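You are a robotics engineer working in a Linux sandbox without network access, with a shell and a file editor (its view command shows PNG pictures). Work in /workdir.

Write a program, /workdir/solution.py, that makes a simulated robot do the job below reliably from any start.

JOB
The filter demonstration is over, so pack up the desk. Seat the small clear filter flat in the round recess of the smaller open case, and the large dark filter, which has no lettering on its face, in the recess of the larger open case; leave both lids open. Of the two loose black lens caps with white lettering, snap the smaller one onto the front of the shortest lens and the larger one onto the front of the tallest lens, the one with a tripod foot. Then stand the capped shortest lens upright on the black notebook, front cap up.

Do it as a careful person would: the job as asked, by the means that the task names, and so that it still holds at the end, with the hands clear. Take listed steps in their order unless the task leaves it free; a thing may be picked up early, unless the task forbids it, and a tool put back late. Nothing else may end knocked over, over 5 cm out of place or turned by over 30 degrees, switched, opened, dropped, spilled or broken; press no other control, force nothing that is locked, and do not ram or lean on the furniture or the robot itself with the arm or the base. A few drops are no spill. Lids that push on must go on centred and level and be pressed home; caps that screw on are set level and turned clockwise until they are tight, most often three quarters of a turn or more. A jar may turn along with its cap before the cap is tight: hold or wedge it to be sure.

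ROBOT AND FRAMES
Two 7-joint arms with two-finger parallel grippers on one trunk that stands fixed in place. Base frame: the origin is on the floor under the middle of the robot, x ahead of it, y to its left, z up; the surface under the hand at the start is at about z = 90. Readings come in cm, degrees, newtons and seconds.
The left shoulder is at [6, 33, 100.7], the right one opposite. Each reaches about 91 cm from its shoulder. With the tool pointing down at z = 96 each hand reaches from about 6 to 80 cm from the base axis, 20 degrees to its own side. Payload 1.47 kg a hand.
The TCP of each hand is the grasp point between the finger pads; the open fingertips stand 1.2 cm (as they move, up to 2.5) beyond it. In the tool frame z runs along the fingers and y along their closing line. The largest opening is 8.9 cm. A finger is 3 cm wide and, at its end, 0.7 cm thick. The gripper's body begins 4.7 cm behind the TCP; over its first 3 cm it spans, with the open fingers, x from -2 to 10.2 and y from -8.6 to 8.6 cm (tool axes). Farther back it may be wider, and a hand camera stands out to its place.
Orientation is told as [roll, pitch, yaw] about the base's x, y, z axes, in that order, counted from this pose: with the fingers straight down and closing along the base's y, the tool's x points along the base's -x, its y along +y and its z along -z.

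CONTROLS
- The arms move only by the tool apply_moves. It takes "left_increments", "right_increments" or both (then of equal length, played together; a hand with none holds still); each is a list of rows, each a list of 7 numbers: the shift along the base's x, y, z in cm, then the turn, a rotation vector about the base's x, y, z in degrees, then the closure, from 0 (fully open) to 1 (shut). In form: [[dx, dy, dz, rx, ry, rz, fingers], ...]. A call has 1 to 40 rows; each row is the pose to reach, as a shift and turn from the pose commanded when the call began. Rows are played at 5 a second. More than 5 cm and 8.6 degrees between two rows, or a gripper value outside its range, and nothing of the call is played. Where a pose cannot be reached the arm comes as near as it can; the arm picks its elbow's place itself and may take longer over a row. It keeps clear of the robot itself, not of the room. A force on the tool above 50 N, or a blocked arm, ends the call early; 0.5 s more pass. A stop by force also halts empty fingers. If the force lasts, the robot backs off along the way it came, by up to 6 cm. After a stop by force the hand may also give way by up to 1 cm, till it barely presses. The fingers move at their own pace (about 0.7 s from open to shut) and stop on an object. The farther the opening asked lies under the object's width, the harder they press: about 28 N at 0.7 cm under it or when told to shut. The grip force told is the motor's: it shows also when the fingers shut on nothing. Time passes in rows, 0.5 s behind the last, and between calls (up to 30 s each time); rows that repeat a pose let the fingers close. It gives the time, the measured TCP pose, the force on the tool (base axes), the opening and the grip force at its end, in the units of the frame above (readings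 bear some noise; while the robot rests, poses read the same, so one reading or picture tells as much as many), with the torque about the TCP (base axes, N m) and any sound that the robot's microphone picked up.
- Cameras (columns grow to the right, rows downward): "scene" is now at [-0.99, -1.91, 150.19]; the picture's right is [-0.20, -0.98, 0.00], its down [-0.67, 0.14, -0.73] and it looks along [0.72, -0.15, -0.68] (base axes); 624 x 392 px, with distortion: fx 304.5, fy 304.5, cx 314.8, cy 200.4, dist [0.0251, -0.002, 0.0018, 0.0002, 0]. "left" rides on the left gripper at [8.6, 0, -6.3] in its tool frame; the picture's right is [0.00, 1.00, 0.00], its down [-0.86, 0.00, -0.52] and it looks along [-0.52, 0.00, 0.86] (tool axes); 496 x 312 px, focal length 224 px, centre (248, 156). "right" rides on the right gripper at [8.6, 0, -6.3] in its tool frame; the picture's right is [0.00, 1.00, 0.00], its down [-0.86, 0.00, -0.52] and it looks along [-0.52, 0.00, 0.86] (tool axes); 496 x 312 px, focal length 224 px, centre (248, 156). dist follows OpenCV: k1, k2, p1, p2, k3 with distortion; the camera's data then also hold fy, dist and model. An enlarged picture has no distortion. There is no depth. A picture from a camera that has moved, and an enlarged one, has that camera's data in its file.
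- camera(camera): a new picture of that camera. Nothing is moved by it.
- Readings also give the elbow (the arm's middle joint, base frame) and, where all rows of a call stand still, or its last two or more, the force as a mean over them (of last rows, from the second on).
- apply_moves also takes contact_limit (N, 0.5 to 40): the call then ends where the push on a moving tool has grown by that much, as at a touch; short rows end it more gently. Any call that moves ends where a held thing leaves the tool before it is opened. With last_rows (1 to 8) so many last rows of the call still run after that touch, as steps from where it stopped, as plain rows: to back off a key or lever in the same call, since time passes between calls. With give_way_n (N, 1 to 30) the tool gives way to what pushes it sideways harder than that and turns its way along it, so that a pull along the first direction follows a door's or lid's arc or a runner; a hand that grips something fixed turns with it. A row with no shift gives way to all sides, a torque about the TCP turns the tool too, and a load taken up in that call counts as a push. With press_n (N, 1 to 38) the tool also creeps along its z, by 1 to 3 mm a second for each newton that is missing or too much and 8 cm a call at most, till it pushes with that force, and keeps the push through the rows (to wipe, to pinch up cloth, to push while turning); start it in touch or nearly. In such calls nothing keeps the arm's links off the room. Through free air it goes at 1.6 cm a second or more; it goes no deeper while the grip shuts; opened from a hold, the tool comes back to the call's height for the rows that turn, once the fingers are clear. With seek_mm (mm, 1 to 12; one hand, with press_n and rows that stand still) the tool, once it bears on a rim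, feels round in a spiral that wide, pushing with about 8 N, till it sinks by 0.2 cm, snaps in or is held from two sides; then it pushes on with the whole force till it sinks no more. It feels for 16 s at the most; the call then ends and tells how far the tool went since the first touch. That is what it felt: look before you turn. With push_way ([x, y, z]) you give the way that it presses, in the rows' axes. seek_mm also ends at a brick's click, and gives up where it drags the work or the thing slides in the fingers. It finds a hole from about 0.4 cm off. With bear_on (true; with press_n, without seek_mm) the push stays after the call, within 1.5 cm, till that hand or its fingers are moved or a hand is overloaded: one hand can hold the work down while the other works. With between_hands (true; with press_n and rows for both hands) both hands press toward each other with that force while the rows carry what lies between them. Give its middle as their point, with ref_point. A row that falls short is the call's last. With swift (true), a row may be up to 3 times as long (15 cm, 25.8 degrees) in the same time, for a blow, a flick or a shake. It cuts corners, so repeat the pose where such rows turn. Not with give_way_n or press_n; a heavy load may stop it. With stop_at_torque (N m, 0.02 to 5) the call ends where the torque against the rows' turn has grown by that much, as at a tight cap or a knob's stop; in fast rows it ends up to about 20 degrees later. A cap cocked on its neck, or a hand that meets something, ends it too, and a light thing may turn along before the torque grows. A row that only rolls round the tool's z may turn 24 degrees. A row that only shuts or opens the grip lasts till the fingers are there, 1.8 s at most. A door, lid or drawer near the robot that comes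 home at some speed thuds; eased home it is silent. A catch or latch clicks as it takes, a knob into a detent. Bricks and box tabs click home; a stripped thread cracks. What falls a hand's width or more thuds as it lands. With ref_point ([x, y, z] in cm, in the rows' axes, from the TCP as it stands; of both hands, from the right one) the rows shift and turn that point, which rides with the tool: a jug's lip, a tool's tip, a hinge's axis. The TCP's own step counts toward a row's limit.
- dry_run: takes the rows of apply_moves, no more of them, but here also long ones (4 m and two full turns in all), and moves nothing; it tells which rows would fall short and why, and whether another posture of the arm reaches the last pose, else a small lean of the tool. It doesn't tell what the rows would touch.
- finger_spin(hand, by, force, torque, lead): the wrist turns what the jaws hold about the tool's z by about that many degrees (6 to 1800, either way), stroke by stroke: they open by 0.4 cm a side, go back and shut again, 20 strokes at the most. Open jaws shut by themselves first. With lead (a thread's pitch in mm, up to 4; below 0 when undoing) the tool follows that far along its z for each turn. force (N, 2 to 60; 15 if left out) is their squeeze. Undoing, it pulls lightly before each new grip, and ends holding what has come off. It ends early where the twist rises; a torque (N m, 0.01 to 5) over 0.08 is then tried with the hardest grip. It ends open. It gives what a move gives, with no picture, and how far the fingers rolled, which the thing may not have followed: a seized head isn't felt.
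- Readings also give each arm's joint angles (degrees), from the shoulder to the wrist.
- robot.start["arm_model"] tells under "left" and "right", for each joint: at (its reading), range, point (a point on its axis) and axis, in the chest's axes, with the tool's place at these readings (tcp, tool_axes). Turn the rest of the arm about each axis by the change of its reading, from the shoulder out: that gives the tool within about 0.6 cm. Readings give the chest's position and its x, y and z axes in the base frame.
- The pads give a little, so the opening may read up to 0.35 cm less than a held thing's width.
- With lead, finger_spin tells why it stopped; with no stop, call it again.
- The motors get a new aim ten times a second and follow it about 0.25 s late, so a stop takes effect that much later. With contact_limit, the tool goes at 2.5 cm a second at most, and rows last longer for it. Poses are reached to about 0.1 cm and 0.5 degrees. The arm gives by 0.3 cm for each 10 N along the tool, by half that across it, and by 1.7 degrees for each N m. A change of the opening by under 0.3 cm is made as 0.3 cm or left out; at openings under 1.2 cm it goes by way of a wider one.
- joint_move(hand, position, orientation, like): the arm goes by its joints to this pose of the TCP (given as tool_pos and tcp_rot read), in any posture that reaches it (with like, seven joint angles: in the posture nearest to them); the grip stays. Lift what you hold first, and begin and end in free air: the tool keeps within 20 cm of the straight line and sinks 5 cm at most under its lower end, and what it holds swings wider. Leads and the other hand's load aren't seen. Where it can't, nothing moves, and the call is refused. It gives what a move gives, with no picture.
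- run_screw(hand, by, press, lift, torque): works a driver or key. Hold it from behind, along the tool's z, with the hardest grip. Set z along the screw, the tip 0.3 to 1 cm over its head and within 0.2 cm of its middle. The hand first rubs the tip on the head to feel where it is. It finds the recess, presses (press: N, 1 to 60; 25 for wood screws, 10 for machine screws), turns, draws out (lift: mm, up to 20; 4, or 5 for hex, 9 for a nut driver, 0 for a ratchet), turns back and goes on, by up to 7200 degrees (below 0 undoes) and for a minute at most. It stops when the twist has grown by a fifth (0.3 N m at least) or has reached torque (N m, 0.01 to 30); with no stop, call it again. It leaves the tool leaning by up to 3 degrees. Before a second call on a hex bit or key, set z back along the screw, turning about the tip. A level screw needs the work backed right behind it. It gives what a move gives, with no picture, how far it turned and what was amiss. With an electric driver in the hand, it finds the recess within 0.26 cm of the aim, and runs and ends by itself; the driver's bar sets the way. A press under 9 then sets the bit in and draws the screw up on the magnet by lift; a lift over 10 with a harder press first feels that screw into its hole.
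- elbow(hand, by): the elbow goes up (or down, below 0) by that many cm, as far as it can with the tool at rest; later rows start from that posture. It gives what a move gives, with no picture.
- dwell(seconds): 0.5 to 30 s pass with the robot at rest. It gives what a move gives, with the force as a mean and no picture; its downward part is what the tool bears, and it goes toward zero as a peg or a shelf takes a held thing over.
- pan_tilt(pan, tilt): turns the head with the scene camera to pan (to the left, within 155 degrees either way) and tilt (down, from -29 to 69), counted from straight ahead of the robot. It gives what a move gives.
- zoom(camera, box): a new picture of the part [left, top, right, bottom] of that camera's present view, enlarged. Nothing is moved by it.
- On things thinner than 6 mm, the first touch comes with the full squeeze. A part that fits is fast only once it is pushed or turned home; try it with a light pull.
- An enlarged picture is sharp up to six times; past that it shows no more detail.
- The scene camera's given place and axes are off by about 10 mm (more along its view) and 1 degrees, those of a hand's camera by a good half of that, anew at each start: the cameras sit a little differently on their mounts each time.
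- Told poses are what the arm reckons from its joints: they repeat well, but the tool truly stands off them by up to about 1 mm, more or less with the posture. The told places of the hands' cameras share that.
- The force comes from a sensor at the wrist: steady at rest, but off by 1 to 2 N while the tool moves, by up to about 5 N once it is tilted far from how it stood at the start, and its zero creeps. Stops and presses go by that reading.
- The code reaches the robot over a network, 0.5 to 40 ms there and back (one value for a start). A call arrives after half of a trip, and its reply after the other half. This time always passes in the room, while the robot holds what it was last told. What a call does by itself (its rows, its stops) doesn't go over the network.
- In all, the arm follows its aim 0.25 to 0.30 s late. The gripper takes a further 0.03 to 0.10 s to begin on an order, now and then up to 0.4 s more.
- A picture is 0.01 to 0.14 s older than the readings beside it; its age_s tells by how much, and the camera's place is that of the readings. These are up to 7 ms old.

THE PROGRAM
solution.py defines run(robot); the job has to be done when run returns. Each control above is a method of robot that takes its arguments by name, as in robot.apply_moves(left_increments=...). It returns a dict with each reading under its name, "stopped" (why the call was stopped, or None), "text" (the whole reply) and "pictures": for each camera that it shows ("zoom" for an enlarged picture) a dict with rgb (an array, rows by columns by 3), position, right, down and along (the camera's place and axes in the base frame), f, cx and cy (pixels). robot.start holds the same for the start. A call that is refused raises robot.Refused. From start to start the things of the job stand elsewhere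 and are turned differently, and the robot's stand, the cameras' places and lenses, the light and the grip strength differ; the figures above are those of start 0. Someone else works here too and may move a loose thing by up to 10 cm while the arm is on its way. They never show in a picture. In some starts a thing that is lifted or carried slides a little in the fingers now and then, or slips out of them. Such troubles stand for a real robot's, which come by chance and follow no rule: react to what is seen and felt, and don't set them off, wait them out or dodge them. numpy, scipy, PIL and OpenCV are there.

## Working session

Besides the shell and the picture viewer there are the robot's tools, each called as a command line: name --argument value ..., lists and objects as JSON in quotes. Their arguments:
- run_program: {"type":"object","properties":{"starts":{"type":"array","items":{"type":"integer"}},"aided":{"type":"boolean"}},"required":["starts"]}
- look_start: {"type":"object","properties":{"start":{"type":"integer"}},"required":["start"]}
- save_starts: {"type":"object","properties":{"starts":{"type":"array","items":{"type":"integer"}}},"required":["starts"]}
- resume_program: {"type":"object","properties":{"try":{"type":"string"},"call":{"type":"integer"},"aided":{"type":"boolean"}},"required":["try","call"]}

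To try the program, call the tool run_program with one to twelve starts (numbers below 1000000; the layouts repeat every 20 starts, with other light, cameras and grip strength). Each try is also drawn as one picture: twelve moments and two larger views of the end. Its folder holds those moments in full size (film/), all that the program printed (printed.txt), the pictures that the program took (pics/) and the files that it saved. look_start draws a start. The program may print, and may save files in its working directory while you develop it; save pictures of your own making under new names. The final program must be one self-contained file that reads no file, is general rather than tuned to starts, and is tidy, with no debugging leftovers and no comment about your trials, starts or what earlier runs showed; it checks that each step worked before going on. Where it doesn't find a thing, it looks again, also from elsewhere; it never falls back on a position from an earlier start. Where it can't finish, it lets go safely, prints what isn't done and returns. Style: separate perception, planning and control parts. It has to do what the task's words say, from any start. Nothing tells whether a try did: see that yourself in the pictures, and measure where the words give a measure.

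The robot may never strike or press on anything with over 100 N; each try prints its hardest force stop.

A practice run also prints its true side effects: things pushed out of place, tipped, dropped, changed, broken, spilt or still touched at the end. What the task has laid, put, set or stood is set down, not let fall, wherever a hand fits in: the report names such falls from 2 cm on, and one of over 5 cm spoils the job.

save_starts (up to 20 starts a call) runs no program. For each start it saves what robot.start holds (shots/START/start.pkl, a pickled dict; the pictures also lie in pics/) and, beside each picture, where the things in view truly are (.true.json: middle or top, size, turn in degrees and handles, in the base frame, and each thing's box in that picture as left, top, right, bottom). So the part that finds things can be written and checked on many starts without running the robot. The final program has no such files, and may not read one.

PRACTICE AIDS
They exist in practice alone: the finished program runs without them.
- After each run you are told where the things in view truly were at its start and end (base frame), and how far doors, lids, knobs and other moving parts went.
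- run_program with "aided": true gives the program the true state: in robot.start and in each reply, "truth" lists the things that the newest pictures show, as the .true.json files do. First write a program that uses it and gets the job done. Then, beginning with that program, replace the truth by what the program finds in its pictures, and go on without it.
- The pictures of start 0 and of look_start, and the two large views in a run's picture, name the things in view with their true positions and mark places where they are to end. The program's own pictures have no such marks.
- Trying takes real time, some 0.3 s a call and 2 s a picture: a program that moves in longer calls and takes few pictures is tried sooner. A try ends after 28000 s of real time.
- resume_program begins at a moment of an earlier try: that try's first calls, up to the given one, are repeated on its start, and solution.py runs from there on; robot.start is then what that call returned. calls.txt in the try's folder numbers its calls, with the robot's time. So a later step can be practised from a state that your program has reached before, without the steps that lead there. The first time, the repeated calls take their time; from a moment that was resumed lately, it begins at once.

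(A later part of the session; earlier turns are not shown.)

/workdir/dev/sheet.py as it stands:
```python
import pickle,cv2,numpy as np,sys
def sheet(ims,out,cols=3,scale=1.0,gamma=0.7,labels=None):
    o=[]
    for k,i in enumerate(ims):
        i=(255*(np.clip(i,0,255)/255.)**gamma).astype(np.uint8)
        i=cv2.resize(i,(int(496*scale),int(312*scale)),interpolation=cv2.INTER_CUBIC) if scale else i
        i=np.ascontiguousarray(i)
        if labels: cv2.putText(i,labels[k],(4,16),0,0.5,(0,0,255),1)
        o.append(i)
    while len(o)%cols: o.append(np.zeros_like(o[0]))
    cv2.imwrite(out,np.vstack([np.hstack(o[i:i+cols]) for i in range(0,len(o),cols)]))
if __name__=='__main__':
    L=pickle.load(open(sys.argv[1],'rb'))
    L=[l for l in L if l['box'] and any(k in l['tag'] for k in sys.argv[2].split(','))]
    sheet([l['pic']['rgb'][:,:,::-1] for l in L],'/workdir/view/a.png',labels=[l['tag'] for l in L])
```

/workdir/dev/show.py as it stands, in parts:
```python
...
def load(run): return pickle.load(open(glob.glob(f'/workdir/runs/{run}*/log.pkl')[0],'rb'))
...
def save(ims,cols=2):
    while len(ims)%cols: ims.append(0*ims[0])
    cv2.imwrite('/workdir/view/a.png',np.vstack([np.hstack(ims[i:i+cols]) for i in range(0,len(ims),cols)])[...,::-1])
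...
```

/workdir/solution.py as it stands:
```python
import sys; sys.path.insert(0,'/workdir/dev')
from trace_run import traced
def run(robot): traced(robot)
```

```bash
cd /workdir; grep -v recognise runs/016_start20/trace.txt | grep -v "seen.*[0-9] $" | cut -c1-200
```

```text
7s #1 seen notebook 1.00 [ 46.79 -42.52  90.  ] -1 MOVED
7s #1 seen tall lens 0.93 [47.06 15.09 90.  ] 267 MOVED
7s #1 seen large case 0.98 [ 48.94 -12.7   90.32] 358 MOVED
7s #1 seen small case 0.92 [59.4   1.59 90.32] 56 MOVED
7s #1 seen short lens 1.00 [ 42.86 -25.56  90.  ] 0 MOVED
7s #1 seen large cap 1.00 [33.32 15.3  90.  ] 0 MOVED
7s #1 seen dark filter 1.00 [ 34.07 -12.55  90.  ] 0 MOVED
7s #1 seen small cap 1.00 [ 31.89 -28.42  90.  ] 0 MOVED
7s #1 seen clear filter 0.93 [42.45 -4.17 90.  ] 0 MOVED
16s #2 go left [((26.6), (15.5), (123.0), 26), ((29.2), (13.3), (123.0), 26), ((29.2), (13.3), (105.7), 26)]
18s #3 go left [((29.2), (13.3), (105.7), 26), ((29.2), (13.3), (105.7), 26), ((29.2), (13.3), (97.7), 26)]
20s #4 go left [((29.2), (13.3), (118.0), 26), ((31.1), (16.2), (118.0), 146), ((31.1), (16.2), (109.7), 146)]
26s #5 go left [((31.1), (16.2), (109.7), 146), ((27.8), (11.2), (109.7), 146), ((27.8), (11.2), (97.7), 146)]
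28s #6 go left [((27.8), (11.2), (118.0), 146), ((26.6), (13.5), (118.0), 266), ((26.6), (13.5), (105.7), 266)]
35s #7 go left [((26.6), (13.5), (105.7), 266), ((26.6), (13.5), (105.7), 266), ((26.6), (13.5), (97.7), 266)]
36s #8 mount [ 0.03  -0.665  0.789 -0.007  0.002 -0.007] large cap [true [33.  15.  90.4] t0 z90.0] (0.01,-0.03,90.00 t0.0 s0.89 v1.00)
38s #8 go left [((26.6), (13.5), (118.0), 266), ((33.0), (15.0), (118.0), 46), ((33.0), (15.0), (95.4), 46)]
53s #8 desk touch 0.04
55s #8 mount [ 0.03  -0.643  0.752 -0.007  0.002 -0.007] large cap [true [33.  15.  90.4] t0 z90.0] (0.01,-0.03,90.04 t0.0 s0.89 v1.00)
55s #8 go left [((33.0), (14.9), (123.0), 46), ((28.9), (17.7), (123.0), 46), ((28.9), (17.7), (123.0), 46)]
65s #9 go left [((43.3), (15.4), (123.0), 267), ((47.9), (13.2), (123.0), 267), ((47.9), (13.2), (119.2), 267)]
67s #10 go left [((47.9), (13.2), (119.2), 267), ((45.3), (15.5), (119.2), 157), ((45.3), (15.5), (118.6), 157)]
71s #11 measured tall lens [true [ 47.   15.  101.5] t0 z90.8] (-0.11,-0.06,90.04 t0.4 s0.81 v1.00) (0.02,-0.00,90.04 t0.0 s0.79 v1.00)
71s #11 go left [((45.3), (15.5), (123.0), 157), ((40.8), (17.5), (123.0), 157), ((40.8), (17.5), (123.0), 157)]
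78s #12 go left [((44.1), (9.0), (123.0), 259), ((49.0), (5.9), (123.0), 259), ((59.1), (-0.5), (97.6), 259)]
82s #13 go left [((59.1), (-0.5), (97.6), 259), ((57.7), (2.5), (97.6), 149), ((57.7), (2.5), (97.6), 149)]
86s #14 measured small case [true [59.4  1.5 90.3] t0 z90.0] (0.07,0.03,90.37 t0.1 s1.00 v1.00) (0.06,0.03,90.37 t0.0 s1.00 v1.00)
86s #14 go left [((50.0), (7.1), (123.0), 149), ((44.8), (10.2), (123.0), 149), ((44.8), (10.2), (123.0), 149)]
94s #15 go left [((36.1), (-0.4), (123.0), 244), ((39.5), (-4.2), (123.0), 244), ((41.5), (-6.4), (97.7), 244)]
97s #16 go left [((41.5), (-6.4), (97.7), 244), ((41.0), (-3.1), (97.7), 134), ((41.0), (-3.1), (97.7), 134)]
101s #17 measured clear filter [true [42.4 -4.5 90.3] t0 z90.0] (0.03,0.03,90.00 t4.2 s0.74 v1.00) (0.04,-0.00,90.02 t0.0 s0.60 v1.00)
101s #17 plan left (merit 4.12 yaw 134 lean 0)
102s #17 go left [((41.0), (-3.1), (97.7), 134), ((41.0), (-3.1), (97.7), 134), ((41.0), (-3.1), (97.7), 134)]
104s #18 confirmed clear filter [true [42.4 -4.5 90.3] t0 z90.0] (0.07,0.00,90.02 t0.0 s0.88 v1.00)
105s #18 go left [((41.0), (-3.1), (97.7), 134), ((42.5), (-4.5), (97.7), 134), ((42.5), (-4.5), (95.9), 134)]
112s #18 desk touch 0.01
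114s #18 gripped clear filter 5.98 22.3 [ 0.    0.02 -0.01]
117s #19 held clear filter [true [42.4 -4.4 93.8] t1 z93.4] [-0.07 -0.05  0.01] 0.73 free [-0.16 -0.1   0.12] [0.  1.6] 0.88 0.71
117s #19 go left [((42.5), (-4.5), (96.1), 134), ((59.1), (3.5), (96.1), 100), ((59.1), (3.5), (96.1), 100)]
119s #20 confirmed small case [true [59.4  1.5 90.3] t0 z90.0] (0.05,-0.02,90.36 t0.0 s1.00 v0.71)
119s #21 held clear filter [true [59.1  3.5 94.1] t1 z93.7] [-0.06  0.14 -0.01] 0.72 free [ 0.11  0.05 -0.13] [-0.4 -1.3] 0.93 0.69
119s #21 go left [((59.1), (3.5), (96.2), 100), ((59.5), (1.4), (96.2), 100), ((59.5), (1.4), (96.2), 100)]
125s #21 lowered clear filter 0.09 [ 0.03 -0.02  0.09]
128s #21 SEATED clear filter [true [59.6  1.5 90.7] t0 z90.3] small case [true [59.6  1.5 90.3] t0 z90.0]
128s #21 go left [((49.2), (7.5), (123.0), 100), ((44.7), (10.1), (123.0), 100), ((44.7), (10.1), (123.0), 100)]
143s #22 go right [((26.9), (6.9), (123.0), 121), ((29.2), (11.4), (123.0), 121), ((32.0), (16.7), (105.8), 121)]
146s #23 go right [((32.0), (16.7), (105.8), 121), ((32.0), (16.7), (105.8), 121), ((32.0), (16.7), (97.8), 121)]
147s #24 go right [((32.0), (16.7), (118.0), 121), ((32.0), (13.2), (118.0), 241), ((32.0), (13.2), (105.8), 241)]
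154s #25 go right [((32.0), (13.2), (105.8), 241), ((32.0), (13.2), (105.8), 241), ((32.0), (13.2), (97.8), 241)]
155s #26 go right [((32.0), (13.2), (118.0), 241), ((35.0), (15.0), (118.0), 361), ((35.0), (15.0), (105.8), 361)]
162s #27 go right [((35.0), (15.0), (105.8), 361), ((29.0), (14.9), (105.8), 361), ((29.0), (14.9), (97.8), 361)]
164s #28 mount [ 0.441 -0.239  0.49   0.001 -0.003 -0.001] large cap [true [33.  15.  90.4] t0 z90.0] (0.05,-0.04,90.04 t0.0 s0.79 v1.00)
165s #28 go right [((29.0), (14.9), (97.8), 361), ((33.1), (15.0), (97.8), 361), ((33.1), (15.0), (95.4), 361)]
174s #28 desk touch 0.07
176s #28 mount [ 0.441 -0.204  0.429  0.001 -0.003 -0.002] large cap [true [33.  15.  90.4] t0 z90.0] (0.05,-0.04,90.11 t0.0 s0.81 v1.00)
176s #28 go right [((30.1), (9.7), (123.1), 361), ((28.1), (6.2), (123.1), 361), ((28.1), (6.2), (123.1), 361)]
186s #29 go right [((45.8), (-16.3), (123.1), 315), ((50.4), (-14.4), (123.1), 315), ((50.4), (-14.4), (97.7), 315)]
189s #30 go right [((50.4), (-14.4), (97.7), 315), ((47.2), (-13.8), (97.7), 205), ((47.2), (-13.8), (97.7), 205)]
193s #31 measured large case [true [ 49.  -13.   90.3] t0 z90.0] (0.05,-0.04,90.43 t0.5 s1.00 v1.00) (0.06,-0.05,90.43 t0.0 s1.00 v1.00)
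193s #31 go right [((47.2), (-13.8), (123.1), 205), ((42.7), (-15.9), (123.1), 205), ((42.7), (-15.9), (123.1), 205)]
201s #32 go right [((31.4), (-16.8), (123.1), 326), ((35.6), (-14.1), (123.1), 326), ((35.6), (-14.1), (97.8), 326)]
204s #33 go right [((35.6), (-14.1), (97.8), 326), ((32.5), (-14.2), (97.8), 216), ((32.5), (-14.2), (97.8), 216)]
208s #34 measured dark filter [true [ 34.  -13.   90.2] t0 z90.0] (0.07,-0.07,90.07 t1.9 s0.71 v1.00) (0.08,-0.05,90.09 t0.0 s0.54 v1.00)
208s #34 plan right (merit 4.29 yaw 195 lean 0)
210s #34 go right [((32.5), (-14.2), (97.8), 216), ((32.1), (-13.6), (97.8), 195), ((32.1), (-13.6), (97.8), 195)]
211s #35 confirmed dark filter [true [ 34.  -13.   90.2] t0 z90.0] (0.08,-0.09,90.08 t0.0 s0.68 v1.00)
212s #35 go right [((32.1), (-13.6), (97.8), 195), ((34.1), (-13.1), (97.8), 195), ((34.1), (-13.1), (95.4), 195)]
219s #35 desk touch -0.02
226s #35 gripped dark filter 7.77 26.2 [ 0.06 -0.01  0.13]
229s #36 held dark filter [true [ 34.  -13.1  93.5] t2 z93.2] [-0.2   0.08  0.  ] 0.68 free [-0.1   0.1  -0.06] [-1.5 -1.4] 0.92 0.72
229s #36 go right [((34.1), (-13.1), (96.2), 195), ((47.1), (-13.6), (96.2), 195), ((47.1), (-13.6), (96.2), 195)]
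231s #37 confirmed large case [true [ 49.  -13.   90.3] t0 z90.0] (0.03,-0.11,90.43 t0.0 s1.00 v0.64)
231s #38 held dark filter [true [ 47.  -13.6  94.3] t1 z93.9] [ 0.01 -0.02 -0.01] 0.80 free [-0.21 -0.05  0.22] [2.2 0.5] 0.87 0.74
231s #38 go right [((47.1), (-13.6), (96.2), 195), ((49.3), (-13.1), (96.2), 195), ((49.3), (-13.1), (95.8), 195)]
236s #38 lowered dark filter 0.16 [ 0.01 -0.03  0.16]
240s #38 SEATED dark filter [true [ 49.  -13.   90.5] t0 z90.3] large case [true [ 49.  -13.   90.3] t0 z90.0]
240s #38 go right [((49.3), (-13.1), (123.1), 195), ((44.8), (-15.2), (123.1), 195), ((44.8), (-15.2), (123.1), 195)]
249s #39 go right [((39.1), (-28.4), (123.1), 301), ((44.1), (-27.7), (123.1), 301), ((44.1), (-27.7), (103.4), 301)]
251s #40 go right [((44.1), (-27.7), (103.4), 301), ((41.0), (-26.6), (103.4), 191), ((41.0), (-26.6), (103.0), 191)]
255s #41 measured short lens [true [ 43.  -26.   93.6] t0 z90.8] (-0.72,-0.28,89.20 t6.2 s0.09 v1.00) (0.05,-0.08,90.10 t0.0 s0.69 v1.00)
255s #41 go right [((41.0), (-26.6), (123.1), 191), ((36.1), (-27.5), (123.1), 191), ((36.1), (-27.5), (123.1), 191)]
263s #42 go right [((32.9), (-30.8), (123.1), 279), ((32.5), (-30.8), (123.1), 279), ((32.5), (-30.8), (97.8), 279)]
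266s #43 go right [((32.5), (-30.8), (97.8), 279), ((30.1), (-29.4), (97.8), 189), ((30.1), (-29.4), (97.7), 189)]
269s #44 measured small cap [true [ 32.  -29.   90.4] t0 z90.0] (0.06,-0.11,90.05 t0.7 s0.76 v1.00) (0.09,-0.09,90.09 t0.0 s0.73 v1.00)
269s #44 plan right (merit 3.71 yaw 158 lean 0)
271s #44 go right [((30.1), (-29.4), (97.8), 189), ((30.2), (-28.4), (97.8), 158), ((30.2), (-28.4), (97.8), 158)]
273s #45 confirmed small cap [true [ 32.  -29.   90.4] t0 z90.0] (0.08,-0.17,90.09 t0.0 s0.84 v1.00)
274s #45 go right [((30.2), (-28.4), (97.8), 158), ((32.1), (-29.2), (97.8), 158), ((32.1), (-29.2), (96.0), 158)]
282s #45 desk touch -0.07
289s #45 gripped small cap 5.98 22.7 [ 0.04 -0.    0.02]
291s #46 held small cap [true [ 31.9 -29.1  93.8] t0 z93.4] [-0.1   0.1  -0.01] 0.78 free [-0.1   0.01  0.06] [-1.3  2.9] 0.85 0.70
291s #46 go right [((32.1), (-29.2), (101.9), 158), ((41.2), (-25.4), (101.9), 161), ((41.2), (-25.4), (101.9), 161)]
293s #47 confirmed short lens [true [ 43.  -26.   93.6] t0 z90.8] (0.02,-0.13,90.09 t0.0 s0.65 v0.72)
293s #48 held small cap [true [ 41.  -25.3  99.7] t0 z99.3] [-0.01 -0.03 -0.  ] 0.41 free [-0.06 -0.09  0.16] [0.4 4. ] 0.57 0.71
293s #48 go right [((41.2), (-25.4), (102.2), 161), ((43.3), (-25.8), (102.2), 161), ((43.3), (-25.8), (102.2), 161)]
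298s #48 lowered small cap 0.14 [-0.05  0.07  0.14]
300s #48 press [-0.05  0.08  0.12] [-0.2  0.   2.6] 
301s #48 press [-0.03  0.09  0.09] [-0.5 -0.1  4.5] 
302s #48 press [-0.01  0.05  0.04] [-0.9  1.   5.4] 
303s #48 press [0.   0.04 0.04] [-0.7  0.5  5.3] 
304s #48 press [0.02 0.03 0.01] [-0.5  0.9  7.8] 
305s #48 press [0.03 0.02 0.01] [-0.9  0.6  9.9] 
306s #48 press [ 0.05 -0.01 -0.  ] [-1.5  0.5 11.6] 
308s #48 press [ 0.1  -0.01 -0.01] [-2.5  0.4 13.7] 
309s #48 press [ 0.14  0.02 -0.05] [-1.4  0.4 14.6] 
310s #48 press [ 0.16  0.02 -0.06] [-1.5  0.3 14.8] 
311s #48 press [ 0.19  0.   -0.11] [-1.6  0.1 16.1] 
312s #48 press [ 0.24  0.02 -0.16] [-1.7  0.4 17.8] 
314s #48 press [ 0.24  0.   -0.16] [-0.7  1.1 17.9] 
315s #48 press [ 0.26  0.03 -0.14] [-1.  -0.1 20. ] 
321s #48 go right [((43.5), (-25.8), (123.1), 161), ((38.6), (-26.7), (123.1), 161), ((38.6), (-26.7), (123.1), 161)]
332s #49 go left [((42.4), (15.2), (123.1), 266), ((46.9), (13.0), (123.1), 266), ((46.9), (13.0), (119.2), 266)]
334s #50 go left [((46.9), (13.0), (119.2), 266), ((45.2), (15.9), (119.2), 156), ((45.2), (15.9), (118.8), 156)]
338s #51 measured tall lens [true [ 47.   15.  101.5] t0 z90.8] (-0.06,-0.04,90.03 t0.2 s0.86 v1.00) (0.02,0.01,90.08 t0.0 s0.68 v1.00)
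338s #51 go left [((45.2), (15.9), (123.1), 156), ((40.6), (17.9), (123.1), 156), ((40.6), (17.9), (123.1), 156)]
346s #52 go left [((28.6), (16.0), (123.1), 256), ((32.6), (13.0), (123.1), 256), ((32.6), (13.0), (97.8), 256)]
349s #53 go left [((32.6), (13.0), (118.1), 256), ((31.3), (16.1), (118.1), 146), ((31.3), (16.1), (97.6), 146)]
355s #54 measured large cap [true [33.  15.  90.4] t0 z90.0] (0.00,-0.04,90.03 t1.3 s0.96 v1.00) (0.02,-0.02,90.09 t0.0 s0.67 v1.00)
355s #54 plan left (merit 4.29 yaw 126 lean 0)
357s #54 go left [((31.3), (16.1), (97.8), 146), ((31.8), (16.6), (97.8), 126), ((31.8), (16.6), (97.8), 126)]
358s #55 confirmed large cap [true [33.  15.  90.4] t0 z90.0] (0.09,-0.01,90.08 t0.0 s0.75 v1.00)
359s #55 go left [((31.8), (16.6), (97.8), 126), ((33.1), (15.0), (97.8), 126), ((33.1), (15.0), (95.5), 126)]
366s #55 desk touch -0.04
377s #55 gripped large cap 7.88 27.7 [-0.04  0.11  0.02]
379s #56 held large cap [true [33.  15.  93.8] t0 z93.4] [-0.04 -0.03 -0.01] 0.77 free [ 0.01 -0.06 -0.08] [-0.1  0.7] 0.88 0.74
379s #56 go left [((33.1), (15.0), (117.8), 126), ((45.8), (16.6), (117.8), 126), ((45.8), (16.6), (117.8), 126)]
```

View /workdir/runs/016_start20/film.png

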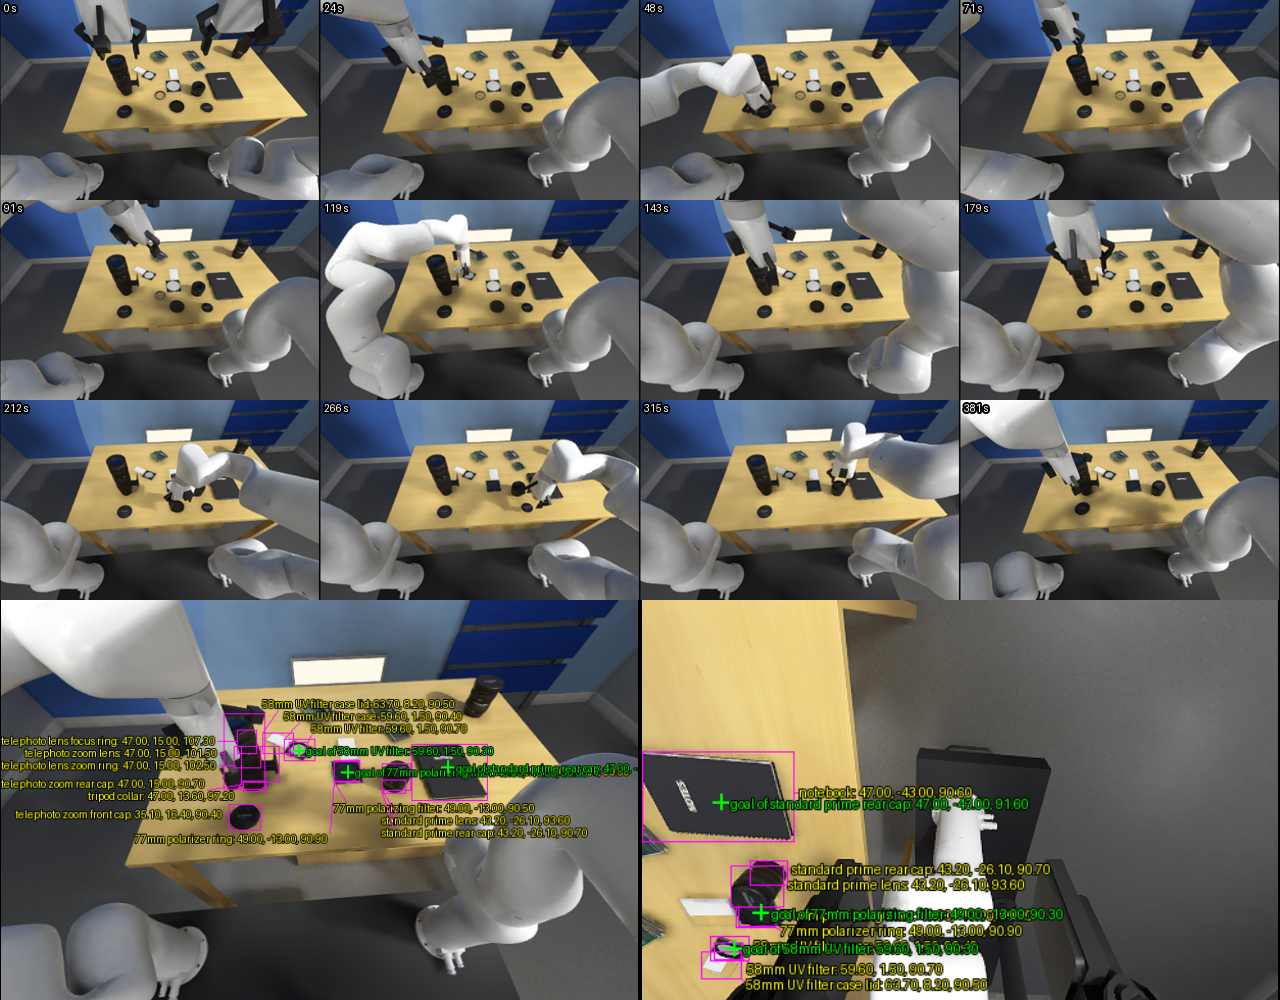

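```bash
cd /workdir/dev; python3 - <<'E'
from show import *
L=load('016')
last=None
for i,l in enumerate(L):
    t=l['T'].get('standard prime front cap')
    t={k:v for k,v in t.items() if k!='box'}
    if t!=last: print(i+1,t)
    last=t
E
cd ..; for r in 004 005; do echo == $r; cut -c1-200 runs/${r}_start0/printed.txt | tail -32; done; tail -40 runs/005_start0/solution.py
```

```text
1 {'name': 'standard prime front cap', 'centre': [32.0, -29.0, 90.4], 'size': [6.0, 6.0, 0.8], 'yaw': -90.0, 'tilt': 0, 'foot_top_z': [90.0, 90.8]}
46 {'name': 'standard prime front cap', 'centre': [31.9, -29.1, 93.8], 'size': [6.0, 6.0, 0.8], 'yaw': -90.0, 'tilt': 0, 'foot_top_z': [93.4, 94.2]}
47 {'name': 'standard prime front cap', 'centre': [41.0, -25.3, 99.7], 'size': [6.0, 6.0, 0.8], 'yaw': -88.0, 'tilt': 0, 'foot_top_z': [99.3, 100.1]}
49 {'name': 'standard prime front cap', 'centre': [43.3, -26.1, 96.6], 'size': [6.0, 6.0, 0.8], 'yaw': -87.0, 'tilt': 0, 'foot_top_z': [96.2, 97.0]}
== 004
down t=86.5 p=[31.98, -29.01, 92.46] rot=[0.0, 0.1, 0.0] F=[-0.1, 0.1, 0.2] T=[-0.01, -0.01, 0.0] gap=7.2 g=0.0  
    settle [0.02 0.01 0.01] -> [0.02 0.   0.01]
    settle [0.02 0.   0.01] -> [-0.08  0.01 -0.02]
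    settle [-0.08  0.01 -0.02] -> [ 0.03 -0.05 -0.  ]
shut t=90.5 p=[31.97, -28.95, 92.48] rot=[0.0, 0.1, 0.0] F=[-0.3, 0.0, 0.2] T=[0.02, -0.04, 0.01] gap=6.05 g=22.1  
lift t=91.3 p=[31.93, -29.01, 95.48] rot=[0.0, 0.1, 0.0] F=[-0.1, -0.2, -0.2] T=[0.04, -0.02, 0.0] gap=6.05 g=22.6  
      T {'name': 'standard prime front cap', 'centre': [32.0, -29.0, 93.4], 'size': [6.0, 6.0, 0.8], 'yaw': -90.0, 'tilt': 0, 'foot_top_z': [93.0, 93.7]}
hover t=95.2 p=[42.99, -26.0, 99.47] rot=[0.0, 0.1, 0.0] F=[-0.3, -0.2, -0.3] T=[0.04, -0.04, 0.0] gap=6.05 g=22.9  
touch t=97.9 p=[43.03, -25.97, 98.7] rot=[0.0, 0.1, 0.0] F=[0.0, -0.4, 0.4] T=[0.05, -0.02, 0.0] gap=6.05 g=22.2 stopped in row 11 (right hand): the force on the tool change {'stopped in row 11 (right
      T {'name': 'standard prime front cap', 'centre': [43.0, -26.0, 96.6], 'size': [6.0, 6.0, 0.8], 'yaw': -90.0, 'tilt': 0, 'foot_top_z': [96.2, 97.0]}
press 5 t=99.6 p=[43.07, -25.95, 98.68] rot=[0.0, 0.0, 0.0] F=[-1.2, -1.0, 5.6] T=[0.05, 0.0, 0.01] gap=6.05 g=22.9  
      T {'name': 'standard prime front cap', 'centre': [43.1, -26.0, 96.6], 'size': [6.0, 6.0, 0.8], 'yaw': -90.0, 'tilt': 0, 'foot_top_z': [96.2, 97.0]}
press 10 t=101.2 p=[43.08, -25.94, 98.66] rot=[0.0, -0.2, 0.0] F=[-1.5, -2.0, 11.5] T=[-0.01, 0.02, 0.0] gap=6.05 g=22.5  
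      T {'name': 'standard prime front cap', 'centre': [43.1, -25.9, 96.6], 'size': [6.0, 6.0, 0.8], 'yaw': -90.0, 'tilt': 0, 'foot_top_z': [96.2, 96.9]}
press 15 t=102.8 p=[43.11, -25.95, 98.65] rot=[0.1, -0.3, 0.0] F=[-2.0, -1.0, 15.3] T=[-0.01, 0.03, 0.0] gap=6.05 g=22.3  
      T {'name': 'standard prime front cap', 'centre': [43.1, -25.9, 96.6], 'size': [6.0, 6.0, 0.8], 'yaw': -90.0, 'tilt': 0, 'foot_top_z': [96.2, 96.9]}
press 20 t=104.4 p=[43.1, -25.93, 98.55] rot=[0.1, -0.3, 0.0] F=[-3.9, -2.1, 19.3] T=[-0.03, 0.05, 0.0] gap=6.05 g=22.9  {'heard': 'snap'}
      T {'name': 'standard prime front cap', 'centre': [43.1, -25.9, 96.5], 'size': [6.0, 6.0, 0.8], 'yaw': -90.0, 'tilt': 0, 'foot_top_z': [96.1, 96.8]}
press 25 t=106.0 p=[43.23, -25.9, 98.4] rot=[0.0, -0.4, 0.0] F=[-3.6, -2.8, 24.5] T=[-0.18, 0.13, -0.01] gap=6.05 g=22.4  
      T {'name': 'standard prime front cap', 'centre': [43.2, -25.9, 96.4], 'size': [6.0, 6.0, 0.8], 'yaw': -90.0, 'tilt': 0, 'foot_top_z': [96.0, 96.8]}
press 30 t=107.6 p=[43.31, -25.88, 98.4] rot=[0.1, -0.5, 0.0] F=[-4.3, -2.0, 29.9] T=[-0.19, 0.18, -0.01] gap=6.05 g=23.2  
      T {'name': 'standard prime front cap', 'centre': [43.3, -25.8, 96.4], 'size': [6.0, 6.0, 0.8], 'yaw': -90.0, 'tilt': 0, 'foot_top_z': [96.0, 96.8]}
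      T {'name': 'standard prime front cap', 'centre': [43.3, -25.8, 96.4], 'size': [6.0, 6.0, 0.8], 'yaw': -90.0, 'tilt': 0, 'foot_top_z': [96.0, 96.8]}
open t=109.9 p=[43.3, -25.87, 98.45] rot=[0.1, -0.5, 0.0] F=[-0.4, -0.2, -0.2] T=[0.04, -0.06, 0.0] gap=6.78 g=0.0  
up t=110.9 p=[42.65, -26.14, 101.95] rot=[0.2, -0.1, 0.0] F=[0.2, 0.4, 0.3] T=[-0.05, 0.03, 0.0] gap=6.78 g=0.0  
      T {'name': 'standard prime front cap', 'centre': [43.3, -25.8, 96.5], 'size': [6.0, 6.0, 0.8], 'yaw': -90.0, 'tilt': 0, 'foot_top_z': [96.1, 96.8]}
t=114.2 p=[42.65, -26.13, 92.81] rot=[0.1, 0.0, 0.0] F=[-0.2, 0.1, -0.5] T=[0.0, -0.02, -0.01] gap=8.9 g=0.0  
t=115.6 p=[42.66, -26.12, 92.85] rot=[0.2, 0.0, 0.0] F=[0.2, 0.5, 1.0] T=[-0.01, -0.04, 0.0] gap=7.52 g=27.9  {'heard': 'click'}
t=116.6 p=[42.66, -26.11, 97.81] rot=[0.2, 0.1, 0.0] F=[0.2, -0.1, -3.2] T=[0.04, 0.03, 0.0] gap=7.52 g=27.1  
t=119.0 p=[46.69, -43.13, 94.75] rot=[0.1, 0.1, 0.0] F=[-0.2, 0.0, -3.7] T=[0.02, -0.01, 0.01] gap=7.52 g=28.0  
t=121.0 p=[46.74, -43.12, 94.17] rot=[0.2, 0.0, 0.0] F=[-0.3, -0.4, -2.3] T=[0.05, -0.01, 0.0] gap=7.52 g=27.4 stopped in row 7 (right hand): the force on the tool changed {'stopped in row 7 (right ha
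t=122.3 p=[46.74, -43.12, 94.17] rot=[0.2, 0.0, 0.0] F=[0.0, -0.1, 0.1] T=[0.02, 0.01, 0.0] gap=8.83 g=0.1  
== 005
right_ft_torque: [-0.03, 0.02, 0.0]
right_finger_gap: 8.9
right_gripper_force: 0.0
right_joint angles: [70.7, -31.7, -25.2, 86.4, -15.2, 122.0, -139.2]
right_elbow: [4.4, -44.51, 128.1]
left joints allow a turn about the tool's z of: [50.0, -310.0]
chest position: [-0.02, -0.01, 100.72]
chest axes: [[1.0, -0.0001, 0.0], [0.0001, 1.0, 0.0], [0.0, 0.0, 1.0]]
head pan, tilt: [-11.7, 42.8] [36.54, -2.05, 128.01]
[-0.2, 0.2, -0.2]
right_ft_torque: [-0.02, -0.03, 0.0]
right_finger_gap: 8.9
right_gripper_force: 0.1
right_joint angles: [70.7, -31.7, -25.2, 86.4, -15.2, 121.9, -139.2]
right_elbow: [4.4, -44.51, 128.1]
left joints allow a turn about the tool's z of: [80.0, -360.0]
chest position: [-0.02, -0.01, 100.72]
chest axes: [[1.0, 0.0, 0.0], [0.0, 1.0, 0.0], [0.0, 0.0, 1.0]]
head pan, tilt: [-11.7, 42.8] [28.48, 31.99, 128.01]
still (-6,-3,3|0,1) (-6,-3,3|0,1) (-6,-3,4|0,1) (-6,-3,4|0,1) (-6,-3,3|0,1)
z-.1 (-6,-4,4|0,1) (-7,-6,4|0,1) (-6,-5,2|0,1) (-3,-3,1|0,1) (-5,-4,0|0,1) (-2,-3,-4|0,1) (-2,-2,-3|0,1) (-3,-2,-4|0,1) (-1,-3,-4|0,1) (-2,-3,-3|0,1) (-3,-3,-6|0,1) (-2,-2,-3|0,1)
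still (-2,-3,-4|0,1) (-2,-3,-4|0,1) (-2,-3,-4|0,1)
y+.02 (-2,-5,-4|0,1) (-2,4,-4|0,1) (-2,1,-4|0,1) (-2,-1,-4|0,1) (-2,-3,-4|0,1) (-2,-5,-4|0,1) (0,3,-5|0,1) (0,0,-5|0,1) (0,-2,-5|0,1) (0,-4,-5|0,1) (0,-6,-5|0,1) (3,6,-4|0,1) (3,3,-4|0,1) (3,1,-4|0,1)
y-.02 (3,3,-4|0,1) (3,5,-4|0,1) (3,7,-4|0,1) (1,-5,-3|0,1) (0,-2,-4|0,1) (1,0,-4|0,1) (1,2,-4|0,1) (1,4,-4|0,1) (-3,-5,-3|0,1) (-3,-2,-4|0,1) (-3,0,-4|0,1) (-2,2,-4|0,1) (-3,4,-4|0,1) (-4,-3,-5|0,1)
x+.02 (-7,-3,-6|0,1) (5,-4,-7|0,1) (3,-5,-7|0,1) (1,-5,-7|0,1) (-1,-4,-7|0,1) (-3,-5,-7|0,1) (5,3,-5|0,1) (3,3,-4|0,1) (1,2,-5|0,1) (-1,2,-5|0,1) (-3,2,-5|0,1) (2,-1,-5|0,0) (0,0,-5|0,0) (-2,0,-5|0,0)
x-.02 (0,0,-5|0,0) (2,0,-5|0,0) (4,0,-5|0,0) (-4,1,-5|0,1) (-2,2,-6|0,1) (0,2,-6|0,1) (2,2,-6|0,1) (4,2,-6|0,1) (6,2,-6|0,1) (-1,4,-5|0,1) (2,5,-5|0,1) (4,5,-5|0,1) (5,5,-5|0,1) (-4,-5,-3|0,0)
z+-1 (-5,6,-2|0,0) (-2,-2,-4|0,1) (-3,2,-4|0,0) (2,-5,-4|0,1) (-3,-3,-1|1,0) (0,2,-3|0,1) (-5,2,-3|1,0) (-1,2,4|0,1) (-2,3,-2|1,0) (-1,2,3|0,1) (-4,2,-2|1,0) (-1,4,2|0,1)
z+-1 hold (0,1,-2|0,1) (-1,1,1|0,1) (0,1,-3|0,1) (1,0,2|0,1) (-1,-1,-2|0,1) (-1,0,-4|0,1) (-3,0,-1|0,1) (4,1,-1|0,1)
z+-1 slow (0,1,0|0,1) (4,1,-3|0,1) (2,1,4|0,1) (1,-2,-1|0,1) (0,-1,3|0,1) (-1,1,1|0,1) (0,-1,3|0,1) (-1,2,3|0,1)
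z-.3 cl (2,2,-1|0,1) (2,4,-2|0,1) (0,4,-5|0,1) (4,4,1|0,1) (4,4,-2|0,1) (5,4,-6|0,1) (4,3,1|0,1) (4,-7,-3|0,1)
y+-1 (2,-1,-1|0,1) (2,4,-1|1,1) (1,-1,-4|0,1) (1,1,-2|1,1) (-1,-3,-2|0,1) (-1,3,0|1,1) (-1,-2,-3|0,1) (-1,-2,1|1,1)
dwell [[0.0, -2.0, -0.0], [0.0, -2.0, -0.0], [0.0, -2.0, -0.0], [0.0, -2.0, -0.0], [0.0, -2.0, -0.0], [0.0, -2.0, -0.0], [0.0, -2.0, -0.0], [0.0, -2.0, -0.0], [0.0, -2.0, -0.0], [0.0, -2.0, -0.0]]
import sys,os,time
sys.path.insert(0,'/workdir/dev')
import numpy as np
from xlib import *
def run(robot):
    x=X(robot); h='right'
    r=x.go('left',[38,-4,128]); print(r['text'][-400:],r['left_tool_pos'])
    r=x.go('left',[30,30,128]); print(r['text'][-400:],r['left_tool_pos'])
    x.go(h,[45,-25,120]); x.go(h,[45,-25,105])
    def seq(name,steps,**kw):
        o=[]
        for d in steps:
            r=x.go(h,x.cmd[h][0]+d,**kw); o.append(np.r_[(x.pos(h)-x.cmd[h][0])*100,np.array(r[h+'_tcp_rot'])*10])
        print(name,' '.join('(%d,%d,%d|%d,%d)'%tuple(np.round(e[:5])) for e in o))
    seq('still',[[0,0,0]]*5)
    seq('z-.1',[[0,0,-.1]]*12)
    seq('still',[[0,0,0]]*3,hold=10)
    seq('y+.02',[[0,.02,0]]*14)
    seq('y-.02',[[0,-.02,0]]*14)
    seq('x+.02',[[.02,0,0]]*14)
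    seq('x-.02',[[-.02,0,0]]*14)
    seq('z+-1',[[0,0,1],[0,0,-1]]*6)
    seq('z+-1 hold',[[0,0,1],[0,0,-1]]*4,hold=8)
    seq('z+-1 slow',[[0,0,1],[0,0,-1]]*4,step=0.1)
    seq('z-.3 cl',[[0,0,-.3]]*8,step=0.1,contact_limit=2)
    seq('y+-1',[[0,1,0],[0,-1,0]]*4)
    o=[]
    for i in range(10):
        r=x.upd(robot.dwell(seconds=0.5)); o.append((x.pos(h)-x.cmd[h][0])*100)
    print('dwell',np.round(o).tolist())
```

```bash
cd /workdir/dev; python3 - <<'E'
from show import *
L=load('016')
ims=[cv2.resize((255*(L[i-1]['pic']['rgb']/255)**.7).astype(np.uint8),None,fx=1.3,fy=1.3,interpolation=cv2.INTER_CUBIC) for i in(19,21,36,38,46,48,56,35,41)]
save(ims,3)
E
```

```text
(no output)
```

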